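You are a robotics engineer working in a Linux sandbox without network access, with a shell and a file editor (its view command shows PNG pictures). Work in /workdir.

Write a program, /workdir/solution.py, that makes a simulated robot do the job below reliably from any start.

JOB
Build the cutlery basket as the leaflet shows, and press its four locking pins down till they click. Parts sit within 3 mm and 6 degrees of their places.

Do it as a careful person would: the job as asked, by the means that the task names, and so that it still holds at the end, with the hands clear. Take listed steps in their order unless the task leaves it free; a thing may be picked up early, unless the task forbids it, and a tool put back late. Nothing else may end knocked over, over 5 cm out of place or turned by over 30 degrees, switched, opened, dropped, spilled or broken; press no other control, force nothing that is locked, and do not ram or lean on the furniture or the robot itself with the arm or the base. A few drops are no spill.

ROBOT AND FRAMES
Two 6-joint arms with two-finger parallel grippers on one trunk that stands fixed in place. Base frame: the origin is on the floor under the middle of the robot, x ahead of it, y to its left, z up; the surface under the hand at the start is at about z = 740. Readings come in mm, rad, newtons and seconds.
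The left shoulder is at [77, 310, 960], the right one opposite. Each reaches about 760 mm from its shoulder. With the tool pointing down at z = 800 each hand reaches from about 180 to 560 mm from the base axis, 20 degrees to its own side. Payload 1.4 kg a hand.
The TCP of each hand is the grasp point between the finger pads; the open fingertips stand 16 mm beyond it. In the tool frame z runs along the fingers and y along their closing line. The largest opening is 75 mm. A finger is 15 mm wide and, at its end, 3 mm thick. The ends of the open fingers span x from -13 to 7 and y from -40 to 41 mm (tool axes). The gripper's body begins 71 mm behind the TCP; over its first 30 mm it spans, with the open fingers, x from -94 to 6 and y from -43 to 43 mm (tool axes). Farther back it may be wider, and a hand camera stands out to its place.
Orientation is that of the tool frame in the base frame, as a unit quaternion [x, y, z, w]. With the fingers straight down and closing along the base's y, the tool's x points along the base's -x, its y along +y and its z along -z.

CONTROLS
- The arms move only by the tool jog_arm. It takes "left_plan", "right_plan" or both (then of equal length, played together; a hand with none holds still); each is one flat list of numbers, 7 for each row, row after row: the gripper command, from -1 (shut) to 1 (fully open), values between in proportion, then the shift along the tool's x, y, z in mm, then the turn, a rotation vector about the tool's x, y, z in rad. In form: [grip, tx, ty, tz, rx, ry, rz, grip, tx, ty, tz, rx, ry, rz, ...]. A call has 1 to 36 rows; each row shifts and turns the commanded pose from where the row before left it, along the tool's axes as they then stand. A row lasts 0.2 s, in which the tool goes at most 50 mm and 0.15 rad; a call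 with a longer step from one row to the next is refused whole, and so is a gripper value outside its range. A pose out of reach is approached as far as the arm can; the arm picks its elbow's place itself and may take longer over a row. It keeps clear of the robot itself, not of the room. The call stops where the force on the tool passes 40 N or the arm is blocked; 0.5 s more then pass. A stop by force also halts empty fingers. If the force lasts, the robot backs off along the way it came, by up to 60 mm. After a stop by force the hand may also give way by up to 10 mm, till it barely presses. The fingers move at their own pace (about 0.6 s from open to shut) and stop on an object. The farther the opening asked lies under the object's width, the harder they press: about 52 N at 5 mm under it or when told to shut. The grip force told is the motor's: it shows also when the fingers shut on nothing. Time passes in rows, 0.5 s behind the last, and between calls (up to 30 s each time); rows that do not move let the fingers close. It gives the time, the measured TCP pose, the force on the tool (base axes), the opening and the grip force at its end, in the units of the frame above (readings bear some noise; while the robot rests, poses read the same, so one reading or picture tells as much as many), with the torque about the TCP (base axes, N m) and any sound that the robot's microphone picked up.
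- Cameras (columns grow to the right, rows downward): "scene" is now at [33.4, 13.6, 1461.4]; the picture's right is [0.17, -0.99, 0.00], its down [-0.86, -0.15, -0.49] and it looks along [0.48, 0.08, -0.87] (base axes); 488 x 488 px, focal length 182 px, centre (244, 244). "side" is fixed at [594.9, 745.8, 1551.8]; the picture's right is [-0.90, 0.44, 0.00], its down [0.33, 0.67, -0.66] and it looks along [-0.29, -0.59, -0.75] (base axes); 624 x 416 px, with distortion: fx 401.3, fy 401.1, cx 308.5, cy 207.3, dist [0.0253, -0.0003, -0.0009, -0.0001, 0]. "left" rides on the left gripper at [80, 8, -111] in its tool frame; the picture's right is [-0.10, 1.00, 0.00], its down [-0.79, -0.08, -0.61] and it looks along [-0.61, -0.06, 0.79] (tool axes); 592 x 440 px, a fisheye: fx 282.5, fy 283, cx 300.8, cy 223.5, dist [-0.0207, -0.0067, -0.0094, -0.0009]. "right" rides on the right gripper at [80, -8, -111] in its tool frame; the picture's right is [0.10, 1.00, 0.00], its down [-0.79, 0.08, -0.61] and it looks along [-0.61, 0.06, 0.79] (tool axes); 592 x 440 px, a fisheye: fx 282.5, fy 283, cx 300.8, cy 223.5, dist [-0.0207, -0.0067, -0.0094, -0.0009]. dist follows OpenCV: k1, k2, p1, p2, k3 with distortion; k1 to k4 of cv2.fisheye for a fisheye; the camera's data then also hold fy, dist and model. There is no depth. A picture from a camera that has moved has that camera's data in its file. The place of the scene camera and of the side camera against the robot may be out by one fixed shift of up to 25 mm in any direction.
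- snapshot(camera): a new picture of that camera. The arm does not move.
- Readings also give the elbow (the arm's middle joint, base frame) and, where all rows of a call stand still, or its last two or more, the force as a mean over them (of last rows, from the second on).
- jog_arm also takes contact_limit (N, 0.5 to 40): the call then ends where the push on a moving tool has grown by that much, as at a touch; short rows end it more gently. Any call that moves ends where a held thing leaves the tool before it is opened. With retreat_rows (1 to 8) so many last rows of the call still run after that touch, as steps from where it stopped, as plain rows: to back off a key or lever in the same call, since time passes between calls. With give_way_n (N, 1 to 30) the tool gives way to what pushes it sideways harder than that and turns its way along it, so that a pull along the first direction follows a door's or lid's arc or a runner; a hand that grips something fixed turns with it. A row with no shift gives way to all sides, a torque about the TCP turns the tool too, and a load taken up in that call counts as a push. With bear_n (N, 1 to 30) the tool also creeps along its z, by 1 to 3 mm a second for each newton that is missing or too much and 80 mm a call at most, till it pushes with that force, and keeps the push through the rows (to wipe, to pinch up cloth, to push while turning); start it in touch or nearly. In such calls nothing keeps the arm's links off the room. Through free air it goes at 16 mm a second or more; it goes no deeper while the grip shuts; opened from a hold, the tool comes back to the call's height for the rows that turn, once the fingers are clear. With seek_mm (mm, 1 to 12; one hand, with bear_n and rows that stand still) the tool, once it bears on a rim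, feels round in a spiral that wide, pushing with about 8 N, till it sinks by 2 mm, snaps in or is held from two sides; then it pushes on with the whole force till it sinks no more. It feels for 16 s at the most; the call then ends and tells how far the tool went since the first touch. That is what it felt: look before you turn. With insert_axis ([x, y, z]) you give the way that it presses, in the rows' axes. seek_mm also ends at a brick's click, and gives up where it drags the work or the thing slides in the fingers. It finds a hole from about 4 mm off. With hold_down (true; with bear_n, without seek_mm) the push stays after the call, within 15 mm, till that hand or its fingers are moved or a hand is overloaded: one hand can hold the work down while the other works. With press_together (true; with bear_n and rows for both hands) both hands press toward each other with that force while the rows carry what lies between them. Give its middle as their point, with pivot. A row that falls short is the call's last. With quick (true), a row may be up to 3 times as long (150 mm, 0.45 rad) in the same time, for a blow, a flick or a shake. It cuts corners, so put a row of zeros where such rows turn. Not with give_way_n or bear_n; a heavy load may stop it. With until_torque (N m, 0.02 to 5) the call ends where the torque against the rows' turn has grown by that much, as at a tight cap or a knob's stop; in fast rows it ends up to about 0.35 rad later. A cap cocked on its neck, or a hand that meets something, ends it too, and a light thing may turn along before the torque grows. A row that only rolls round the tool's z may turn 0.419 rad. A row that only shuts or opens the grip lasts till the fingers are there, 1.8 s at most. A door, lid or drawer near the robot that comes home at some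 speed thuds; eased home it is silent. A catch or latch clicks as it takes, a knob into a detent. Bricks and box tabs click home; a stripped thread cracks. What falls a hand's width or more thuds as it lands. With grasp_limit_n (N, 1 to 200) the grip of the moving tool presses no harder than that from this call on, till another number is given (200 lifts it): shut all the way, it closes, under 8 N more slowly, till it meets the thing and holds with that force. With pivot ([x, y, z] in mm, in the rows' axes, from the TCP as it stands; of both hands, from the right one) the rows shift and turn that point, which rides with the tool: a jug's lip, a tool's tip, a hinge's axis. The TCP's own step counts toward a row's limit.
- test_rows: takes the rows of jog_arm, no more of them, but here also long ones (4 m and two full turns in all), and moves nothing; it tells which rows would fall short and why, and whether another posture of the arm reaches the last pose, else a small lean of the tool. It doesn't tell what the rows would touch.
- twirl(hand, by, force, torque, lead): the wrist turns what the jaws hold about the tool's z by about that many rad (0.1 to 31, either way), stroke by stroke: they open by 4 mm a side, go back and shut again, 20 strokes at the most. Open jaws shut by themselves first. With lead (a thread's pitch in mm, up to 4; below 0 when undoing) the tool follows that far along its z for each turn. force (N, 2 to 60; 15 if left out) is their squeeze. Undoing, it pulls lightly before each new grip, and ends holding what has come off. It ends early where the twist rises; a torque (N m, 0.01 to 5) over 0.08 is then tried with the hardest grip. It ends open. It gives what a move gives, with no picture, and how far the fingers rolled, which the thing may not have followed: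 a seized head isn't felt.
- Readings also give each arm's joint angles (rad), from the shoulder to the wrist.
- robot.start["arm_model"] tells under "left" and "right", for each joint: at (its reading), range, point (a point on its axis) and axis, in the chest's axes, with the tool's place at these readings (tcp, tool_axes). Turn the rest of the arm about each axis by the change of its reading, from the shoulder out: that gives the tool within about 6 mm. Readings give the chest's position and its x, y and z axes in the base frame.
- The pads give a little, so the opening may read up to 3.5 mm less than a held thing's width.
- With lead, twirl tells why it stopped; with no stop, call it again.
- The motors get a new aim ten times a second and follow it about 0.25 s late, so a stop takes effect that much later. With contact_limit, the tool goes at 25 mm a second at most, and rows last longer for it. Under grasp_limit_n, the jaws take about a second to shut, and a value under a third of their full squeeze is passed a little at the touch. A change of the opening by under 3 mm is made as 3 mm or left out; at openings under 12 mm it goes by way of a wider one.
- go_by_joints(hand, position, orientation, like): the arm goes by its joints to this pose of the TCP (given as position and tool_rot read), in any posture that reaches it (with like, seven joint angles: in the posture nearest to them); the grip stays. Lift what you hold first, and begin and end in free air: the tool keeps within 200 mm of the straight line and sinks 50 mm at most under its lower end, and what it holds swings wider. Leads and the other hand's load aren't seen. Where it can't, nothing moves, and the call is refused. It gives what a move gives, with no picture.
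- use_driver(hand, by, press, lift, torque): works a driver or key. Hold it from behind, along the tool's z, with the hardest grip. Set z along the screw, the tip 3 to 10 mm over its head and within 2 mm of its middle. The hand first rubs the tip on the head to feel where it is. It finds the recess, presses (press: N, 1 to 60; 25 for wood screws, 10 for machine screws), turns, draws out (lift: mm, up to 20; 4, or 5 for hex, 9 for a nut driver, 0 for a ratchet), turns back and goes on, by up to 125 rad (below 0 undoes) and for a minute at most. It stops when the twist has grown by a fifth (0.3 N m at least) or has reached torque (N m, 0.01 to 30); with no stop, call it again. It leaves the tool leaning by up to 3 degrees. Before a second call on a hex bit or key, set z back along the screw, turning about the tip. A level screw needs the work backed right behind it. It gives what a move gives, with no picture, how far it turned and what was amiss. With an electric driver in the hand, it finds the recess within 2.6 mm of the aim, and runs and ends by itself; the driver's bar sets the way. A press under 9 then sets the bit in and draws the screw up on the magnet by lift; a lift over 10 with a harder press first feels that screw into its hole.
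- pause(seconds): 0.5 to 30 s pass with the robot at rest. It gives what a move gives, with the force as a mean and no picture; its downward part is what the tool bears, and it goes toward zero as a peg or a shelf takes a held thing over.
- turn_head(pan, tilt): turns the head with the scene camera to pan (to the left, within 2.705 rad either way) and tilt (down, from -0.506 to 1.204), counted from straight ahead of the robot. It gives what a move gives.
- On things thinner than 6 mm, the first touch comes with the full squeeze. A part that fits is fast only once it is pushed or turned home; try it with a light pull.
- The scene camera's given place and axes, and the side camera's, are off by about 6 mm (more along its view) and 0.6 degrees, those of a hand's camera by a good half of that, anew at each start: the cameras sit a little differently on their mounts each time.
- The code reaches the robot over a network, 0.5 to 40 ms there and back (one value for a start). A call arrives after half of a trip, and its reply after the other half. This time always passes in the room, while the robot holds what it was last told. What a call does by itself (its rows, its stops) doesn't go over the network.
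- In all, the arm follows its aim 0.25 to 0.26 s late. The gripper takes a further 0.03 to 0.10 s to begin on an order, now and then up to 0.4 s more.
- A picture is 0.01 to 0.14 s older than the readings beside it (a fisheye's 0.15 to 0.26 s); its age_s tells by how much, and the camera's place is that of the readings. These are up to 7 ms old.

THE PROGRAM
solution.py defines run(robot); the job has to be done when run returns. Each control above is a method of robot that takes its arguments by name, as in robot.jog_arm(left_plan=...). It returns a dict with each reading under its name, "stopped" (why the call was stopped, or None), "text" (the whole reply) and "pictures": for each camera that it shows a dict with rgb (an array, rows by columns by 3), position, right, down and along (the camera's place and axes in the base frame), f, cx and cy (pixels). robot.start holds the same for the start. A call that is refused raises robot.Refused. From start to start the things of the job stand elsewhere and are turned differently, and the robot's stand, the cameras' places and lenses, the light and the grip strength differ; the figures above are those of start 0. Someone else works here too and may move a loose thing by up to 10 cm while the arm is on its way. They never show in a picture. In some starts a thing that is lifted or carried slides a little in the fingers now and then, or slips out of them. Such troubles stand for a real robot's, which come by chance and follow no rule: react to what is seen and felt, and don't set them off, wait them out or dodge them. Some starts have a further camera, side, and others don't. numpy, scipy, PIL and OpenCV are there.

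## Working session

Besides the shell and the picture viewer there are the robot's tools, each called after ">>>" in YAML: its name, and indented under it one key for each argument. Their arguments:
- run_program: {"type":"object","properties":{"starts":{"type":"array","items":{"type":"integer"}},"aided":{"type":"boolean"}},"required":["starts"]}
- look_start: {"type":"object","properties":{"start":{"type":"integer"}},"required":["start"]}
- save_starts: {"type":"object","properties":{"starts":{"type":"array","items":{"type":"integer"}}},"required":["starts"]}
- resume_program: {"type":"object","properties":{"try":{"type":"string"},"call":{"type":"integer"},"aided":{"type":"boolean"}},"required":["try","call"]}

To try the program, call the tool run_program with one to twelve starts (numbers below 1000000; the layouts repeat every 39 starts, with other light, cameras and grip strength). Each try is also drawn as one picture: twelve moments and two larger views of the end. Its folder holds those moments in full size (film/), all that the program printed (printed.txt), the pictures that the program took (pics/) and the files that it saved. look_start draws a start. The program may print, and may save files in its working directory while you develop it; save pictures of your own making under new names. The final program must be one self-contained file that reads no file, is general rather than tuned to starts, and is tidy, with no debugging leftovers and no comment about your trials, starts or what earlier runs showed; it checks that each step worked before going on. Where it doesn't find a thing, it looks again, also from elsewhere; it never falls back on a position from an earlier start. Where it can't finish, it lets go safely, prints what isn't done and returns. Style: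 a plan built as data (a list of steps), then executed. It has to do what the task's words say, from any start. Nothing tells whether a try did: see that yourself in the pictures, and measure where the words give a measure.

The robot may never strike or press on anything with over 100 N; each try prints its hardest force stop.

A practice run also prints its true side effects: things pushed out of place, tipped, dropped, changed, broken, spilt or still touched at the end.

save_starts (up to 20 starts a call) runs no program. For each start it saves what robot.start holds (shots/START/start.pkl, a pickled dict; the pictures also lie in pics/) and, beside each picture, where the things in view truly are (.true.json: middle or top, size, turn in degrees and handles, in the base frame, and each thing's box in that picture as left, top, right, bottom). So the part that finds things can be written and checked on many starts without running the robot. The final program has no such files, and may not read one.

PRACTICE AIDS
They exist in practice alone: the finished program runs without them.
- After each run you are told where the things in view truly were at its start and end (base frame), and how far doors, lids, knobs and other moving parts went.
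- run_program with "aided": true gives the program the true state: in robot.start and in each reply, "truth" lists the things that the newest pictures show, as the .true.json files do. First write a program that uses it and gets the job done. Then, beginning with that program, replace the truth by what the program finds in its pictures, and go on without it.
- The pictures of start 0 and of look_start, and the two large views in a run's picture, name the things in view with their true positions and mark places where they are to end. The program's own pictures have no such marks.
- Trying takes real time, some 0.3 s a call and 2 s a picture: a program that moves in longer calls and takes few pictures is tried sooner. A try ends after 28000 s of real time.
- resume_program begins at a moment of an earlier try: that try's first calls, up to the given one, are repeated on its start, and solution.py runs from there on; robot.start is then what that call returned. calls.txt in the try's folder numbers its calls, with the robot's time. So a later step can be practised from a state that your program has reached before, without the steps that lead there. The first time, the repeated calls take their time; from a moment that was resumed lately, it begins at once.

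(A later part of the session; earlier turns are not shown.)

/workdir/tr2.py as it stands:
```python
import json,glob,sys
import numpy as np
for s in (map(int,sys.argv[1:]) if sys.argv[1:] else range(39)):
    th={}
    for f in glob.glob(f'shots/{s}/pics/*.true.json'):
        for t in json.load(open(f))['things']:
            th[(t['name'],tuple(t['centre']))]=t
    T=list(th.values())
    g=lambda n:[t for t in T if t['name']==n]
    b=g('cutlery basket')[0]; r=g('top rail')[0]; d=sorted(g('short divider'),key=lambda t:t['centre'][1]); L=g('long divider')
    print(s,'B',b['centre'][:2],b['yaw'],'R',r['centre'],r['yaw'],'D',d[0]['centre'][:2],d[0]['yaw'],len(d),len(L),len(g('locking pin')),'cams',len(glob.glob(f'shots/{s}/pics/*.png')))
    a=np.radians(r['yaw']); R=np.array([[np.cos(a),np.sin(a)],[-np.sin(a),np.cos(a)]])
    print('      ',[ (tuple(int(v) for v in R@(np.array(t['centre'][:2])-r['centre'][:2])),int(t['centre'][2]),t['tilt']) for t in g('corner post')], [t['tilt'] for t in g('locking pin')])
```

```bash
cd /workdir; cat src/j_job.py; cat dev/log.py
```

```text
# ---------------------------------------------------------------- the job

LOOKS = {"right": [(330, -350), (500, -350), (500, -50), (350, -50)], "left": [(330, 300), (500, 300), (450, 100)]}
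PIN_PROUD = 10.0
PRESS_FORCES = (9, 14, 19, 24, 30)
COST_LIMITS = (14, 20, np.inf)


def slab(top):
    """Stands for whatever may lie on the table unseen."""
    shape = Shape(DARK)
    shape.solid((0, -900, 700), (1200, 900, top))
    return shape, np.eye(4)


class Job(Worker):
    """The steps of the job.  Each does only what is still missing, so it can be tried again."""

    def __init__(self, robot):
        super().__init__(robot)
        self.dice, self.setbacks, self.views = np.random.default_rng(0), 0, []
        self.basket = self.rail_tray = None

    def scan(self, arm, targets, distance, unseen, **wishes):
        """Pictures of places on the table; after a setback they are taken from elsewhere."""
        self.park(self.other(arm))
        self.world.fixtures += unseen
        try:
            astray = self.dice.normal(size=(len(targets), 2)) * 25 * min(self.setbacks, 2)
            views = [self.look_at(arm, (*target, TABLE + 20), distance, **wishes) for target in targets + astray]
        finally:
            del self.world.fixtures[1:]
        return [view for view in views if view]

    def survey(self):
        world = self.world
        world.things.clear()
        unseen = [slab(850)] + [(SHAPES["leaflet"], at(530, y, TABLE) @ turned(LEAFLET_LEAN * Y)) for y in (-200, 200)]
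        for arm in self.arms:
            arm.reset_aim()
        self.views = [view for arm in self.arms for view in self.scan(arm, LOOKS[arm.side], 330, unseen)]
        for kind in GUESSES:
            thing = world.add(kind, np.eye(4), np.ones(6))
            if discover(world, self.views, thing) < FOUND:
                raise Trouble(f"the {kind} isn't found")
            if kind == "long divider":
                tray = self.add_tray("divider tray", thing, -CLIP_ROWS[1], doubts(1.5, 0.1, 0.0003, 0.01))
                for y in np.delete(CLIP_ROWS, 1):
                    world.add("long divider" if y < 0 else "short divider", tray.pose @ at(0, y, TRAY_FLOOR),
                              doubts(1.5, 0.3, 0.02, 0.01), tray)
            if kind == "rail":
                self.rail_tray = tray = self.add_tray("rail tray", thing, 0, doubts(2, 0.1, 0.0003, 0.02))
                for x in RACK_HOLES:
                    world.add("pin", tray.pose @ at(x, PIN_RACK_Y, 8), doubts(0.7, 0.5, 0.03, 0.001), tray)
            for view in self.views:
                world.see(view, world.things[world.things.index(thing):])
        self.basket = world.of("basket")[0]

    def add_tray(self, kind, part, y, sigmas):
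        tray = self.world.add(kind, part.pose @ at(0, y, -TRAY_FLOOR), sigmas, part)
        part.base, tray.base = tray, None
        return tray

    def known(self):
        return [(thing.shape, thing.pose) for thing in self.world.things if not thing.lost] + self.world.fixtures

    def count_posts(self):
        """Finds the posts: those in the rack, then those that lie or stand about."""
        world, unseen = self.world, [slab(822)]
        views = self.scan(self.right, apply(self.rail_tray.pose, [(-50, 60, 0), (70, 60, 0)])[:, :2], 250, unseen)
        for seat in self.free(self.rack_seats(), "post"):
            score, pose = try_post(views + self.views[:4], seat.pose, Solids(self.known()))
            if score > 0.48 and norm(pose[:3, 3] - seat.pose[:3, 3]) < 5:
                world.add("post", seat.pose, doubts(0.7, 0.3, 0.01, 0.001), self.rail_tray)
        for view in views:
            world.see(view, world.of("post"))
        self.search_posts(self.rail_tray.place[:2] + (25, 50), views)

    def search_posts(self, middle, views):
        """Looks for the missing posts round a place, and looks again where it is in doubt."""
        world, unseen = self.world, [slab(822)]
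        reach = np.array([215, 170]) + 60 * min(self.setbacks, 2)
        targets = middle + reach * [(-0.7, -0.45), (-0.7, 0.6), (0, 0.6), (0.65, 0.6), (0.65, -0.45)]
        for bar, steepness in ((0.75, 90), (0.68, 65), (0.55, 90)):
            if len(world.of("post")) == 4:
                return
            views = views + self.scan(self.right, targets, 250, unseen, steepness=steepness * DEG)
            found = find_posts(views, middle - reach, middle + reach, self.known())[:5 - len(world.of("post"))]
            for score, pose in found[:4 - len(world.of("post"))]:
                if score > bar:
                    world.add("post", pose, doubts(2, 2.5, 0.05, 0.001))
            targets = np.array([pose[:2, 3] for score, pose in found if score <= bar] or [middle])
        if len(world.of("post")) < 4:
            raise Trouble("a post isn't found")

    def rack_seats(self):
        return [Seat(self.rail_tray, at(x, POST_RACK_Y, POST_RACK_HIGH + SHOULDER_AT), SPIGOT, 7) for x in RACK_HOLES]

    def ramp_seats(self):
        """A post leans on the rail with its foot against the rack; from there it can be taken more nearly along its axis."""
        return [Seat(self.rail_tray, at(x, 80, 25.5) @ turned(-64 * DEG * X)) for x in RACK_HOLES]

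    def seats(self, kind):
        """The basket's seats for a kind of part, those farthest from the robot first."""
        basket, top = self.basket, BASKET_HIGH + 2 * SHOULDER_AT
        return sorted({
            "long divider": [Seat(basket, at(0, y, FLOOR), BASKET_HIGH - FLOOR, 9) for y in LONG_SLOTS],
            "short divider": [Seat(basket, at(x, 0, FLOOR, np.pi / 2), BASKET_HIGH - FLOOR, 9) for x in SHORT_SLOTS],
            "post": [Seat(basket, at(*corner, BASKET_HIGH + SHOULDER_AT), SPIGOT, 7) for corner in CORNERS],
            "rail": [Seat(basket, at(z=top), SPIGOT, 7)],
            "pin": [Seat(basket, at(*corner, top + RAIL_HIGH + HEAD_HIGH - PIN_LONG + PIN_PROUD),
                         PIN_LONG - HEAD_HIGH - PIN_PROUD - 1.5, 8, PIN_PROUD) for corner in CORNERS],
        }[kind], key=lambda seat: -seat.pose[0, 3])

    def free(self, seats, kind):
        return [seat for seat in seats if not any(map(seat.holds, self.world.of(kind)))]

    def spare(self, seats, kind):
        return [thing for thing in self.world.of(kind) if not any(seat.holds(thing) for seat in seats)]

    def lean_post(self, posts, limit=np.inf):
        """Leans one of some posts on the rail, where that helps; tells whether it could."""
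        ramps = self.ramp_seats()
        posts = [post for post in posts if min(norm(post.place - ramp.pose[:3, 3]) for ramp in ramps) > 12]
        ramps = [ramp for ramp in ramps if all(norm(post.place - ramp.pose[:3, 3]) > 32 for post in self.world.of("post"))]
        return self.transfer(posts, ramps, limit)

    def gather_posts(self, count):
        """Stands loose posts in the rack till it holds so many, or none of them can be taken yet."""
        rack = self.rack_seats()
        for _ in range(6):
            loose = self.spare(rack, "post")
            if len(loose) <= 4 - count or not any(
                    self.transfer(loose, self.free(rack, "post"), limit) or self.lean_post(loose, 0.7 * limit) for limit in COST_LIMITS):
                return

    def building_sites(self):
        """Places for the basket, the handiest first; None stands for where it is."""
        basket = self.basket
        front = min(apply(tray.pose, np.insert(combos((-1, 1), (-1, 1)) * TRAY_HALF, 2, 0, axis=1))[:, 0].min()
                    for tray in self.world.of("rail tray", "divider tray"))
        sites = np.array([at(x, y, TABLE, yaw) for x, y, yaw in combos(
            np.arange(320, 560, 15), basket.place[1] + np.arange(-75, 76, 15), np.arange(-60, 120, 15) * DEG)])
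        rim = apply(sites, basket.shape.edges[np.isclose(basket.shape.edges[:, 2], 0.7), :3][::2] + 6 * Z)
        sites, rim = (each[rim[..., 0].min(1) > max(front - 10, 225)] for each in (sites, rim))
        sites = sites[self.world.solids([*self.arms, basket]).distance(rim).min(1) > 12]
        sites = np.vstack([[basket.pose], sites[np.argsort(sites[:, 0, 3])][:250]])
        turns = wrap(np.arctan2(sites[:, 1, 0], sites[:, 0, 0]) - yaw_of(basket.pose), np.pi)
        costs = 1.0 + norm(sites[:, :3, 3] - basket.place) / 200 + abs(turns)
        costs[0] = -1.0
        for kind in ("long divider", "short divider", "rail", "pin"):
            way, starts = HANDLING[kind], np.array([thing.pose for thing in self.world.of(kind)])
            picks = [way.costs + reach_costs(arm, way, starts, way.lift).max(0) for arm in self.arms]
            for seat in self.seats(kind):
                costs += np.min([(pick + reach_costs(arm, way, sites @ seat.offset, seat.depth + HOVER)).min(1)
                                 for arm, pick in zip(self.arms, picks)], 0)
        return [sites[i] if i else None for i in np.argsort(costs)[:8]]

    def bring_basket(self):
        for site in self.building_sites():
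            if site is None or self.transfer([self.basket], [Seat(None, site)]):
                return

    def install(self, kind, count):
        """Fits parts of a kind till the basket holds so many."""
        seats = self.seats(kind)
        for _ in range(3):
            free, spare = self.free(seats, kind), self.spare(seats, kind)
            if len(seats) - len(free) >= count:
                return self.settle(kind) if kind != "pin" else None
            if not (self.transfer(spare, free[:1]) or self.transfer(spare, free[1:]) or kind == "post" and self.lean_post(spare)):
                raise Trouble(f"no hand can take a {kind} to its seat")
        raise Trouble(f"the {kind} doesn't stay in its seat")

    def seated(self, kind):
        return [(thing, seat) for seat in self.seats(kind) for thing in self.world.of(kind) if seat.holds(thing)]

    def settle(self, kind):
        """Presses down what stands too high."""
        for thing, seat in self.seated(kind):
            for _ in range(4):
                heights = seat.misfit(thing)[:, 2]
                if heights.max() < 2.5:
                    break
                self.press(thing, HANDLING[kind].spots[heights.argmax()], heights.max(), PRESS_FORCES[:2 + self.setbacks])
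            else:
                raise Trouble(f"the {kind} doesn't go right down")

    def lock_pins(self, count):
        """Presses pins down till so many have clicked."""
        for pin, seat in self.seated("pin")[:count]:
            if not pin.locked:
                snapped = self.press(pin, PIN_LONG * Z, max(seat.misfit(pin)[0, 2], 0), PRESS_FORCES)
                pin.locked = snapped or (pin.fit.used and seat.misfit(pin)[0, 2] < 1 and self.setbacks > 0)
                if not pin.locked:
                    raise Trouble("a pin hasn't clicked")

    def inspect(self):
        """Looks at the finished basket from both sides."""
        for arm in self.arms:
            self.park(self.other(arm))
            self.look_at(arm, self.basket.place + 100 * Z, 280, steepness=65 * DEG)
        for kind in ("long divider", "short divider", "post", "rail", "pin"):
            if self.free(self.seats(kind), kind):
                raise Trouble(f"a {kind} is out of its seat")
            self.settle(kind)

    def withdraw(self):
        for arm in self.arms:
            self.park(arm)

    def find_again(self, thing):
        """Looks for a lost thing where it has been, and then round about."""
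        world, place = self.world, thing.place
        arm = self.left if place[1] > 60 else self.right
        places = [place[:2]] + [seat.pose[:2, 3] for seat in thing.haunts if norm(seat.pose[:2, 3] - place[:2]) > 80]
        views = [view for steepness in (90, 55) for view in self.scan(arm, np.array(places), 260, [slab(822)], steepness=steepness * DEG)]
        for seat in thing.haunts:
            world.put(thing, seat.pose, doubts(3, 3, 0.03, 0.02), seat.base)
            fits = []
            for view in views:
                view.hand.recall(view)
                fits.append(world.match_thing(view, thing, least=1))
            if sum(fit.points * fit.support for fit in fits) > 0.55 * (20 + sum(fit.points for fit in fits)):
                thing.lost = False
                for view in views:
                    world.see(view, [thing])
                return
        if thing.kind == "post":
            world.things.remove(thing)
            self.search_posts(place[:2], views)
        elif thing.kind in ("basket", "rail") and discover(world, views, thing) > FOUND:
            thing.lost = False
        else:
            raise Trouble(f"the {thing.kind} is lost")

    def recover(self):
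        """Frees the arms, finds what is lost, and fits or puts back what a hand still holds."""
        for arm in self.arms:
            for thing in self.held(arm):
                if not self.pinches(arm, thing):
                    self.world.hand_over(thing, None, np.zeros(6))
                    thing.lost = True
            if not self.held(arm):
                arm.grip(max(arm.gap, 32))
            if clearance(arm, arm.joints, arm.gap, self.obstacles(arm), self.cargo(arm)) < 12:
                arm.rise(40)
        for thing in [thing for thing in self.world.things if thing.lost]:
            self.find_again(thing)
        if self.errand and self.errand.thing.hand:
            self.deliver(self.errand.seat if self.setbacks < 3 else self.errand.thing.haunts[0])

    def attempt(self, step, *arguments):
        """Tries a step till it has worked; tells whether it has."""
        for self.setbacks in range(7):
            try:
                if self.setbacks:
                    self.recover()
                step(self, *arguments)
                return True
            except (Trouble, self.robot.Refused) as trouble:
                print(f"Setback: {trouble}")
        return False

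    def give_up(self):
        """Lowers what a hand still holds till it rests, lets go and withdraws."""
        for arm in self.arms:
            for thing in self.held(arm):
                for _ in range(60):
                    goal = moved(arm.tool(), -8 * Z)
                    arm.slide(goal)
                    if norm(arm.miss(goal, FINGERTIP)) > 5:
                        break
                self.world.hand_over(thing, None, np.zeros(6))
                arm.grip(40)
                arm.rise(50)
        self.withdraw()


PARTS = (("long divider", 2), ("short divider", 3), ("post", 4), ("rail", 1), ("pin", 4))
PLAN = [
    ("find the basket, the trays and their parts", Job.survey),
    ("find the posts", Job.count_posts),
    *((f"have {count} of the posts in their rack", Job.gather_posts, count) for count in range(1, 5)),
    ("bring the basket within reach", Job.bring_basket),
    *((f"fit {kind} {count} of {total}", Job.install, kind, count) for kind, total in PARTS for count in range(1, total + 1)),
    *((f"press pin {count} of 4 till it clicks", Job.lock_pins, count) for count in range(1, 5)),
    ("check the basket", Job.inspect),
    ("take the hands away", Job.withdraw),
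]


def run(robot):
    job = Job(robot)
    for done, (_, *step) in enumerate(PLAN):
        if not job.attempt(*step):
            print("Not done: " + "; ".join(text for text, *_ in PLAN[done:]))
            job.attempt(Job.give_up)
            return
    print("The basket is built and its four pins are locked.")


# ---- dev logging
import pickle,time,traceback,sys
np.set_printoptions(precision=1,suppress=True,linewidth=220)
_F=open('log.txt','w',buffering=1); _S={'t':0,'n':0,'call':0}
def log(*a): print(f"[{_S['t']:.0f}|{_S['call']}]",*a,file=_F)
def _draw(view,w,gamma=.7):
    im=(255*(np.clip(view.rgb[...,::-1],0,255)/255)**gamma).astype('u1').copy()
    for t in w.things:
        if t.fit is None or not t.fit.points or t.lost: continue
        px=view.outline(t.shape,t.pose,w.solids([t,view.hand]),view.free)[0]
        col=(0,255,0) if t.fit.used else (255,0,255)
        for p in px: im[int(p[1]+.5),int(p[0]+.5)]=col
    return im
def _wrap(cls,name,after=None,before=None):
    f=getattr(cls,name)
    def g(s,*a,**k):
        if before: before(s,*a,**k)
        r=f(s,*a,**k)
        if after: after(s,r,*a,**k)
        return r
    setattr(cls,name,g)
class Spy:
    def __init__(s,r): s.r=r; s.start=r.start; s.Refused=r.Refused
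    def __getattr__(s,n):
        def f(**k):
            _S['call']+=1
            r=getattr(s.r,n)(**k); _S['t']=r.get('t',_S['t']); _S['truth']=r.get('truth',_S.get('truth'))
            if n!='snapshot':
                for l in r['text'].split('\n'):
                    if l.strip() and not l.startswith(('t:','left_','right_','chest','head pan','left joints allow','right joints allow')) and (l not in _S.setdefault('seen',set()) or 'heard' in l or 'stop' in l):
                        _S['seen'].add(l); log('  TEXT',l[:200])
            else:
                for t in r.get('truth') or []:
                    o=_S.setdefault('tr',{}).setdefault(t['name'],[]); c=np.array(t['centre'])
                    if ('tray' in t['name'] or 'basket' in t['name']) and o and norm(o[-1]-c)>2.5: log('  TRUEMOVE',t['name'],o[-1],c)
                    if not o or norm(o[-1]-c)>2.5: o.append(c)
            return r
        return f
def _tag(t): return t.kind.split()[0][:2]+('T' if 'tray' in t.kind else '')
def _look(s,v,arm):
    _S['n']+=1; cv2.imwrite(f"v{_S['n']:03d}.jpg",_draw(v,s.world),[1,88])
    log(f"  v{_S['n']} {arm.side[0]}",' '.join(f"{_tag(t)}{'*' if t.hand else ''}:{t.fit.points}/{t.fit.support:.2f}{'' if t.fit.used else '!'}"+(f"({norm(t.fit.step[:3]):.1f})" if t.fit.used and norm(t.fit.step[:3])>1 else '') for t in s.world.things if t.fit and (t is _S.get('thing') or t.fit.points>20 and (t.kind=='basket' or not t.fit.used or norm(t.fit.step[:3])>1.5))),_S.get('focus',str)())
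_wrap(Worker,'look',_look)
def _run(A,r,goal,points,beyond=0):
    m=A.miss(raised(goal,-beyond),points); log('  run',beyond,m[0],m[-1] if len(m)>1 else '')
_wrap(Arm,'run_in',_run)
_wrap(Arm,'push',lambda A,r,f,p,**k: log('  push',f,apply(A.tool(),p),'F',np.array(A.reply[A.side+'_contact_force'])))
_wrap(Arm,'grip',lambda A,r,g: log('  grip',g,round(A.opening,1)))
def _true(s,t):
    tr=_S.get('truth') or []; ref=s.basket if norm(t.place-s.basket.place)<230 and t is not s.basket else s.rail_tray
    b=[x for x in tr if x['name'].endswith(ref.kind)]; c=[x for x in tr if x['name'].endswith(t.kind)]
    if not b or not c: return ''
    mid={'post':0,'pin':49,'rail':7,'basket':35}.get(t.kind,38); est=apply(t.pose,mid*Z)-apply(ref.pose,(35 if ref is s.basket else 22)*Z)
    c=min(c,key=lambda x:norm(np.array(x['centre'])-b[0]['centre']-est))
    return f"t-e {np.array(c['centre'])-b[0]['centre']-est} tilt {c['tilt']}"
def _take(s,e):
    T=e.thing.pose@e.turn@e.grip; log('TAKE',e.thing.kind,e.arm.side,f'cost {e.cost:.1f} at',e.thing.place,'tool z',T[:3,2].round(2).tolist(),'phi',round(np.degrees(np.arctan2(-e.grip[0,2],-e.grip[2,2]))),'grip',e.grip[:3,3],e.gap,'q',e.arm.joints_for(T)[0])
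    _S['thing']=e.thing; _S['focus']=lambda:_true(s,e.thing)
_wrap(Worker,'take',None,_take)
def _focus(s,t,seat):
    def focus():
        p=seat.misfit(t)
        return f"rel {p[0]}{p[-1] if len(p)>1 else ''} sd {s.world.doubt(t,seat.base,HANDLING[t.kind].points)} {('in '+str(t.own_pose[:3,3])) if t.hand else ''} {_true(s,t)}" if abs(p[:,:2]).max()<30 else ''
    _S['thing']=t; _S['focus']=focus
def _fit(s,arm,t,seat,gap):
    log('FIT',t.kind,'seat',seat.pose[:3,3],seat.base and seat.base.kind); _focus(s,t,seat)
_wrap(Worker,'fit_in',None,_fit)
def _press(s,t,spot,travel,f):
    log('PRESS',t.kind,apply(t.pose,spot),round(travel,1)); _focus(s,t,[b for a,b in s.seated(t.kind) if a is t][0])
_wrap(Worker,'press',None,_press)
_wrap(Job,'find_again',lambda s,r,t: log('FOUND',t.kind,t.place),lambda s,t: log('SEEK',t.kind,t.place))
_wrap(Job,'search_posts',lambda s,r,*a: log('POSTS',[(p.place.round().tolist(),round(np.degrees(np.arccos(abs(p.pose[2,2]))))) for p in s.world.of('post')]))
def _logged(name,show):
    f=globals()[name]
    def g(*a,**k):
        r=f(*a,**k); show(r,*a); return r
    globals()[name]=g
_logged('find_posts',lambda r,*a: log('  posts',[(round(x,2),p[:3,3].round().tolist()) for x,p in r[:5]]))
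_logged('discover',lambda r,w,v,t: log('  discover',t.kind,round(r,2),t.place))
_try=try_post
def try_post(views,guess,others):
    r=_try(views,guess,others)
    if sys._getframe(1).f_code.co_name=='count_posts': log('  rack',round(r[0],2),r[1][:3,3]-guess[:3,3])
    return r
_print=print
def print(*a,**k):
    if not k: log('PRINT',*a)
    _print(*a,**k)
_run_plan=run
def run(robot):
    t0=time.time()
    try: _run_plan(Spy(robot))
    except Exception as e:
        log(traceback.format_exc()); print(repr(e))
    print(_S['t'],_S['n'],round(time.time()-t0))
```

```bash
cd /workdir; cat dev/ds.py dev/fake.py dev/t15.py dev/t18.py dev/t21.py; cat dev/tr2.py; ls runs | tail -40
```

```text
import sys,glob,pickle,time,json
sys.path.insert(0,'/workdir/dev')
import sol
from sol import *
from mont import mont
np.set_printoptions(precision=2,suppress=True,linewidth=200)
def truth_of(s):
    tr={}
    out=[]
    for f in sorted(glob.glob(f'/workdir/shots/{s}/pics/*.true.json')):
        for t in json.load(open(f))['things']:
            k=(t['name'],tuple(t['centre']))
            if k not in tr: tr[k]=t
    return list(tr.values())
def tpose(t):
    n=t['name']; c=np.array(t['centre']); y=np.radians(t['yaw'])
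    if n=='cutlery basket': return 'basket',at(c[0],c[1],740,y)
    if n=='top rail': return 'rail',at(c[0],c[1],744,y)
    if 'divider' in n and 'tray' not in n: return n,at(c[0],c[1],744,y)
    if 'tray' in n: return n,at(c[0],c[1],740,y+np.pi/2)
    if n=='locking pin': return 'pin',at(c[0],c[1],c[2]-49)
    if n=='corner post': return 'post',at(*c)
    return None,None
def draw(view,w,things=None,scale=1,gamma=.7):
    im=cv2.resize((255*(np.clip(view.rgb[...,::-1],0,255)/255)**gamma).astype('u1'),None,fx=scale,fy=scale,interpolation=cv2.INTER_CUBIC)
    for t in things or w.things:
        px=view.outline(t.shape,t.pose,w.solids([t]),view.free)[0]
        col=(0,255,0) if t.fit and t.fit.used else (255,0,255)
        for p in px: 
            x,y=int((p[0]+.5)*scale),int((p[1]+.5)*scale); im[y:y+1+(scale>1),x:x+1+(scale>1)]=col
    return im
STARTS=[1,2,4,5,6,9,10,12,18,24,28,34]
def load(s):
    L,tr=pickle.load(open(f'/workdir/runs/006_start{s}/log.pkl','rb'))
    st=dict(L[0][3]); st['pictures']={}
    w=World()
    hands={}
    for side in ('right','left'):
        l=[l for l in L if l[1]==side][0]; st=dict(l[3]); st['pictures']=l[2]['pictures']
        hands[side]=Hand(side,w,st)
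    return L[1:],w,hands
def views(s):
    L,_=pickle.load(open(f'/workdir/runs/006_start{s}/log.pkl','rb')); V,T=pickle.load(open('/workdir/dev/views.pkl','rb'))[s]; out=[]
    for l,(p,f) in zip(L[1:],V):
        v=View(l[2]['pictures'][l[1]]); v.pose=p; v.free=np.unpackbits(f).reshape(440,592).astype('f4'); v.side=l[1]; v.raw=l[2]['pictures'][l[1]]['rgb']; out.append(v)
    return out,T
S2=[7,9,14,16,19,20,23,26,30,32,36,37]
def load2(s):
    L,st=pickle.load(open(f'/workdir/runs/012_start{s}/log.pkl','rb')); w=World()
    return L,w,{k:Hand(k,w,st) for k in ('right','left')}
def views2(s):
    L,_=pickle.load(open(f'/workdir/runs/012_start{s}/log.pkl','rb')); V,T=pickle.load(open('/workdir/dev/views2.pkl','rb'))[s]; out=[]
    for l,(p,f) in zip(L,V):
        v=View(l[2]); v.pose=p; v.free=np.unpackbits(f).reshape(440,592).astype('f4'); v.side=l[0]; v.raw=l[2]['rgb']; out.append(v)
    tr=truth_of(s); rail=[tpose(t)[1] for t in tr if t['name']=='top rail'][0]; C=[p for k,p in T if k=='rail'][0]@inverse(rail)
    posts=[(apply(C,t['centre']),t['tilt']) for t in tr if t['name']=='corner post']
    return out,T,posts
"""An ideal stand-in for the robot, for planning tests."""
import sys,pickle; sys.path.insert(0,'/workdir/dev')
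from sol import *
class Fake:
    def __init__(s,start):
        s.Refused=KeyError; s.start=pickle.load(open(f'/workdir/shots/{start}/start.pkl','rb')); s.t=0; s.open={'left':75,'right':75}
        s.T={k:forward(k,np.delete(s.start[k+'_joint angles'],2)) for k in s.open}
        from ds import truth_of
        s.start['truth']=truth_of(start)
    def reply(s):
        r={'stopped':None,'text':'','t':round(s.t,1)}
        for k,T in s.T.items(): r.update({k+'_position':T[:3,3].copy(),k+'_joint angles':np.insert(solve_joints(k,T)[0],2,0),k+'_opening':s.open[k]})
        return r
    def go_by_joints(s,**k): return s.reply()
    def snapshot(s,camera): return {'pictures':s.start['pictures']}
    def jog_arm(s,**k):
        for side in s.T:
            if side+'_plan' in k:
                for r in np.reshape(k[side+'_plan'],(-1,7)):
                    assert norm(r[1:4])<=50 and norm(r[4:])<=.15
                    s.T[side]=nudged(s.T[side],r[1:]); s.open[side]=37.5*(r[0]+1); s.t+=.2
        s.t+=.5; return s.reply()
def true_job(s):
    from ds import truth_of,tpose
    J=Job(Fake(s)); w=J.world
    for t in truth_of(s):
        k,P=tpose(t)
        if k and k not in ('rail tray','pin','divider tray'): w.add(k,P,np.ones(6))
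    J.basket,J.rail=w.of('basket')[0],w.of('rail')[0]
    J.rail_tray=w.add('rail tray',J.rail.pose@at(0,0,-4),np.ones(6))
    w.add('divider tray',sorted(w.of('short divider'),key=lambda t:t.place[1])[0].pose@at(0,0,-4),np.ones(6))
    for x in RACK_HOLES: w.add('pin',J.rail_tray.pose@at(x,PIN_RACK_Y,8),np.ones(6))
    w.add('leaflet',at(J.rail.place[0]+215,J.basket.place[1]-60,747)@turned(Y*LEAFLET_LEAN),np.ones(6))
    return J
def true_job2(s):
    from ds import truth_of
    J=true_job(s); w=J.world; tr=[t for t in truth_of(s) if t['name']=='corner post']; ry=yaw_of(J.rail.pose)
    far=0
    for p,t in zip(w.of('post'),tr):
        x,y,_=apply(inverse(J.rail.pose),p.place); tilt=t['tilt']
        if tilt==90: az=np.radians(t['yaw']+90)
        elif x>190: az=0; far=p.place[0]+35*np.sin(tilt*DEG)+4-np.tan(LEAFLET_LEAN)*(p.place[2]+35*np.cos(tilt*DEG)-747)
        elif y>140: az=ry+np.pi/2
        elif abs(y)>70: az=ry+np.sign(y)*np.pi/2
        else: az=ry+(x<0)*np.pi
        p.own_pose=along(rot(Z*az)@rot(Y*min(tilt,180-tilt)*DEG)@Z,p.place); p.rack=tilt<4 and abs(p.place[2]-784)<1.2; p.tilt=tilt
    lf=w.of('leaflet')[0]
    lf.own_pose[0,3]=far or max(lf.own_pose[0,3]+10,max(p.place[0]+(38 if p.tilt==90 else 15) for p in w.of('post')))
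    return J
from ds import *
P=pickle.load(open('posts2.pkl','rb')); rows=[]
for s in (map(int,sys.argv[1:]) if sys.argv[1:] else S2):
    V,T,tp=views2(s); V=V[7:]
    known=[(SHAPES[k],p) for k,p in T]+[(SHAPES['post'],p[0]) for p in P[s] if p[3]]
    rail=[p for k,p in T if k=='rail'][0][:3,3]
    t=time.time(); G=find_posts(V,rail[:2]+[-185,-120],rail[:2]+[240,220],known)
    out=[]; ims=[]
    for sc,g,h in G[:6]:
        m=[p for p in tp if norm(p[0]-g[:3,3])<15]
        out.append(f'{h:.2f}+{sc-h:.2f}'+(f'*({m[0][1]:.0f}:{norm(m[0][0]-g[:3,3]):.0f}mm,{np.degrees(np.arccos(min(1,abs(g[2,2])))):.0f})' if m else ''))
        c=g[:3,3]
        near=sorted((v for v in V if v.sample(cv2.erode(v.free,np.ones((41,41))),v.pixels(c))>.5),key=lambda v:norm(v.pose[:3,3]-c))
        for v in (near+V)[:2]:
            im=np.ascontiguousarray(v.raw[...,::-1]).copy()
            for p in v.outline(SHAPES['post'],g,Solids([]),v.free)[0]: im[int(p[1]+.5),int(p[0]+.5)]=(0,0,255)
            im=cv2.getRectSubPix(im,(110,110),tuple(map(float,v.pixels(c).round()))); cv2.putText(im,f'{s} {sc:.2f}',(2,10),0,.35,(0,255,0)); ims.append(im)
    rows.append(np.hstack(ims+[0*ims[0]]*(12-len(ims))))
    print(s,len(V),sum(not p[3] for p in P[s]),f'{time.time()-t:.0f}s',' '.join(out),flush=True)
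cv2.imwrite('/tmp/a.png',np.vstack(rows))
from ds import *
from fake import *
def phi(g): return round(np.degrees(np.arccos(abs(g[2,2]))))
for s in (map(int,sys.argv[1:]) if sys.argv[1:] else range(39)):
    J=true_job2(s); out=[]; t0=time.time(); w=J.world
    if s in S2:
        V,T,tp=views2(s); C=J.rail.pose@inverse([P for k,P in T if k=='rail'][0]); w.of('leaflet')[0].own_pose=C@[P for k,P in T if k=='leaflet'][0]
    def take(e): J.errand=e; out.append(f"{e.thing.kind[:2]}{getattr(e.thing,'tilt','')}{'R' if e.thing.kind=='post' and not e.seat.depth else ''}{e.arm.side[0] if e.thing.kind in('rail','basket') or e.arm.side=='left' and e.thing.kind in('post','pin') else ''}:{e.cost:.0f}")
    def deliver(seat): J.errand.thing.own_pose=seat.pose; J.errand.thing.tilt=''
    J.take=take; J.deliver=deliver
    try:
        for text,step,*a in PLAN[2:-6]: step(J,*a)
    except Trouble as e: out.append('FAIL '+str(e))
    print(s,*out,f'{time.time()-t0:.0f}s',flush=True)
from ds import *
from fake import *
way=HANDLING['post']
for s in map(int,sys.argv[1:]):
    J=true_job2(s); w=J.world
    if s in S2:
        V,T,tp=views2(s); C=J.rail.pose@inverse([P for k,P in T if k=='rail'][0]); w.of('leaflet')[0].own_pose=C@[P for k,P in T if k=='leaflet'][0]
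    for p in w.of('post'):
        if p.rack or p.tilt<20: continue
        rows=[]
        for arm in w.hands:
            st=Stances(arm,p.pose,way.turns,way.grips,way.gaps,50,w.solids(w.hands))
            for g in range(len(way.grips)):
                if st.costs[g].min()<30:
                    t,c=st.best(g)
                    if t is not None: rows.append((c,arm,g,t,st))
        rows.sort(key=lambda r:r[0]); 
        if not rows: print(s,p.place.round(),'none'); continue
        if rows[0][0]<4 and rows[0][0]+way.costs[rows[0][2]]<12: continue
        print(s,'post',p.place.round(),'axis',p.pose[:3,2].round(2),'basket',J.basket.place[:2],round(yaw_of(J.basket.pose)/DEG))
        for c,arm,g,t,st in rows[:1]+sorted(rows,key=lambda r:r[0]+way.costs[r[2]])[:1]:
            q=st.joints[g,t]; gaps={th.kind:clearance(arm,q,way.gaps[g],Solids([(th.shape,th.pose)])).min().round(1) for th in w.things[::-1] if th is not p}
            G=way.grips[g]; k=min(gaps,key=gaps.get); tab=clearance(arm,q,way.gaps[g],Solids([])).min()
            print('   ',arm.side,f'pick {c:.1f} grip {way.costs[g]:.1f} posture {st.costs[g,t]:.1f} phi',round(np.degrees(np.arctan2(-G[0,2],-G[2,2]))),way.gaps[g],'z',st.poses[g,t][:3,2].round(2),'q',q[0].round(1),k,gaps[k],'table/self',tab.round(1))
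006_start6
006_start9
007_start0
008_start0
009_start0
010_start0
011_start0
012_start14
012_start16
012_start19
012_start20
012_start23
012_start26
012_start30
012_start32
012_start36
012_start37
012_start7
012_start9
013_start38
013_start77
014_start38
014_start77
015_start116
015_start155
015_start38
015_start77
016_start0
016_start1
016_start14
016_start2
016_start22
016_start26
016_start30
016_start34
016_start38
016_start4
016_start5
016_start9
017_start38cat: dev/tr2.py: No such file or directory
```

View /workdir/start0/pics/000_side.png

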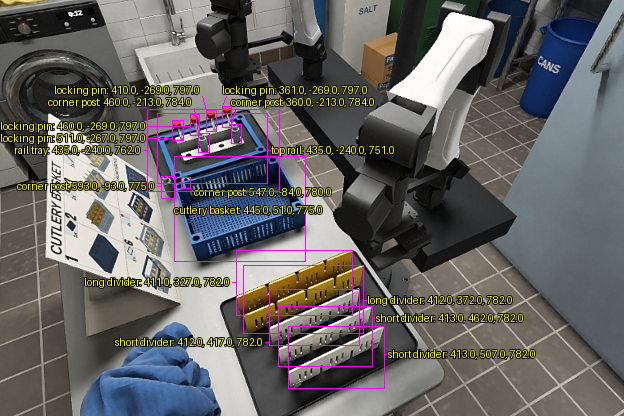

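```bash
cd /workdir; ls; python3 tr2.py 0 4 5 9 12 14 20 34 37 22 26 | cut -c1-400
```

```text
dev
pics
runs
shots
solution.py
src
start0
tr.py
tr2.py
0 B [445.0, 51.0] 177.0 R [435.0, -240.0, 751.0] 0.0 D [412.0, 417.0] -1.0 3 2 4 cams 4
       [((-75, 27), 784, 0), ((112, 156), 780, 36), ((25, 27), 784, 0), ((158, 147), 775, 0)] [2, 2, 2, 2]
4 B [386.0, 82.0] -175.0 R [441.0, -246.0, 751.0] 5.0 D [437.0, 369.0] -2.0 3 2 4 cams 4
       [((-74, 26), 784, 0), ((-60, 163), 751, 90), ((160, 174), 751, 90), ((129, 171), 751, 90)] [2, 2, 2, 2]
5 B [358.0, 14.0] -171.0 R [335.0, -290.0, 751.0] 0.0 D [345.0, 322.0] 8.0 3 2 4 cams 4
       [((-75, 27), 784, 0), ((26, 166), 751, 90), ((-28, -77), 764, 114), ((156, 145), 775, 0)] [2, 2, 2, 2]
9 B [601.0, -28.0] -96.0 R [535.0, -340.0, 751.0] 0.0 D [523.0, 286.0] -3.0 3 2 4 cams 4
       [((-126, -25), 772, 121), ((-79, 79), 765, 116), ((-117, 96), 769, 90), ((201, 116), 766, 52)] [2, 2, 2, 2]
12 B [407.0, 78.0] -87.0 R [381.0, -238.0, 751.0] -1.0 D [378.0, 398.0] -1.0 3 2 4 cams 4
       [((-75, 27), 784, 0), ((-25, 27), 784, 0), ((202, -66), 751, 90), ((202, 131), 763, 59)] [2, 2, 2, 2]
14 B [387.0, -67.0] 3.0 R [378.0, -395.0, 751.0] 6.0 D [369.0, 249.0] 2.0 3 2 4 cams 4
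       [((-74, 26), 784, 0), ((2, 152), 751, 90), ((25, 27), 784, 0), ((203, 97), 763, 60)] [2, 2, 2, 2]
20 B [404.0, -81.0] -95.0 R [323.0, -386.0, 751.0] -2.0 D [353.0, 267.0] 4.0 3 2 4 cams 4
       [((-75, 26), 784, 0), ((-25, 27), 784, 0), ((213, 6), 751, 90), ((182, 101), 775, 0)] [3, 2, 2, 2]
34 B [491.0, -58.0] -93.0 R [493.0, -379.0, 751.0] 1.0 D [482.0, 256.0] -5.0 3 2 4 cams 4
       [((-74, 26), 784, 0), ((-126, 118), 755, 90), ((25, 27), 784, 0), ((204, 74), 759, 67)] [2, 2, 2, 2]
37 B [498.0, -62.0] -82.0 R [485.0, -390.0, 751.0] 0.0 D [489.0, 259.0] -6.0 3 2 4 cams 4
       [((-75, 27), 784, 0), ((-92, 60), 759, 101), ((175, 142), 775, 0), ((71, 157), 751, 90)] [2, 2, 2, 2]
22 B [438.0, -66.0] 16.0 R [435.0, -390.0, 751.0] 0.0 D [424.0, 284.0] 1.0 3 2 4 cams 4
       [((-75, 27), 784, 0), ((-25, 27), 784, 0), ((2, 171), 751, 90), ((81, 171), 751, 90)] [2, 2, 2, 2]
26 B [536.0, 44.0] -89.0 R [535.0, -290.0, 751.0] 0.0 D [547.0, 359.0] -7.0 3 2 4 cams 4
       [((-75, 27), 784, 0), ((-25, 27), 784, 0), ((40, 165), 768, 48), ((-10, 144), 775, 0)] [2, 2, 2, 2]
```

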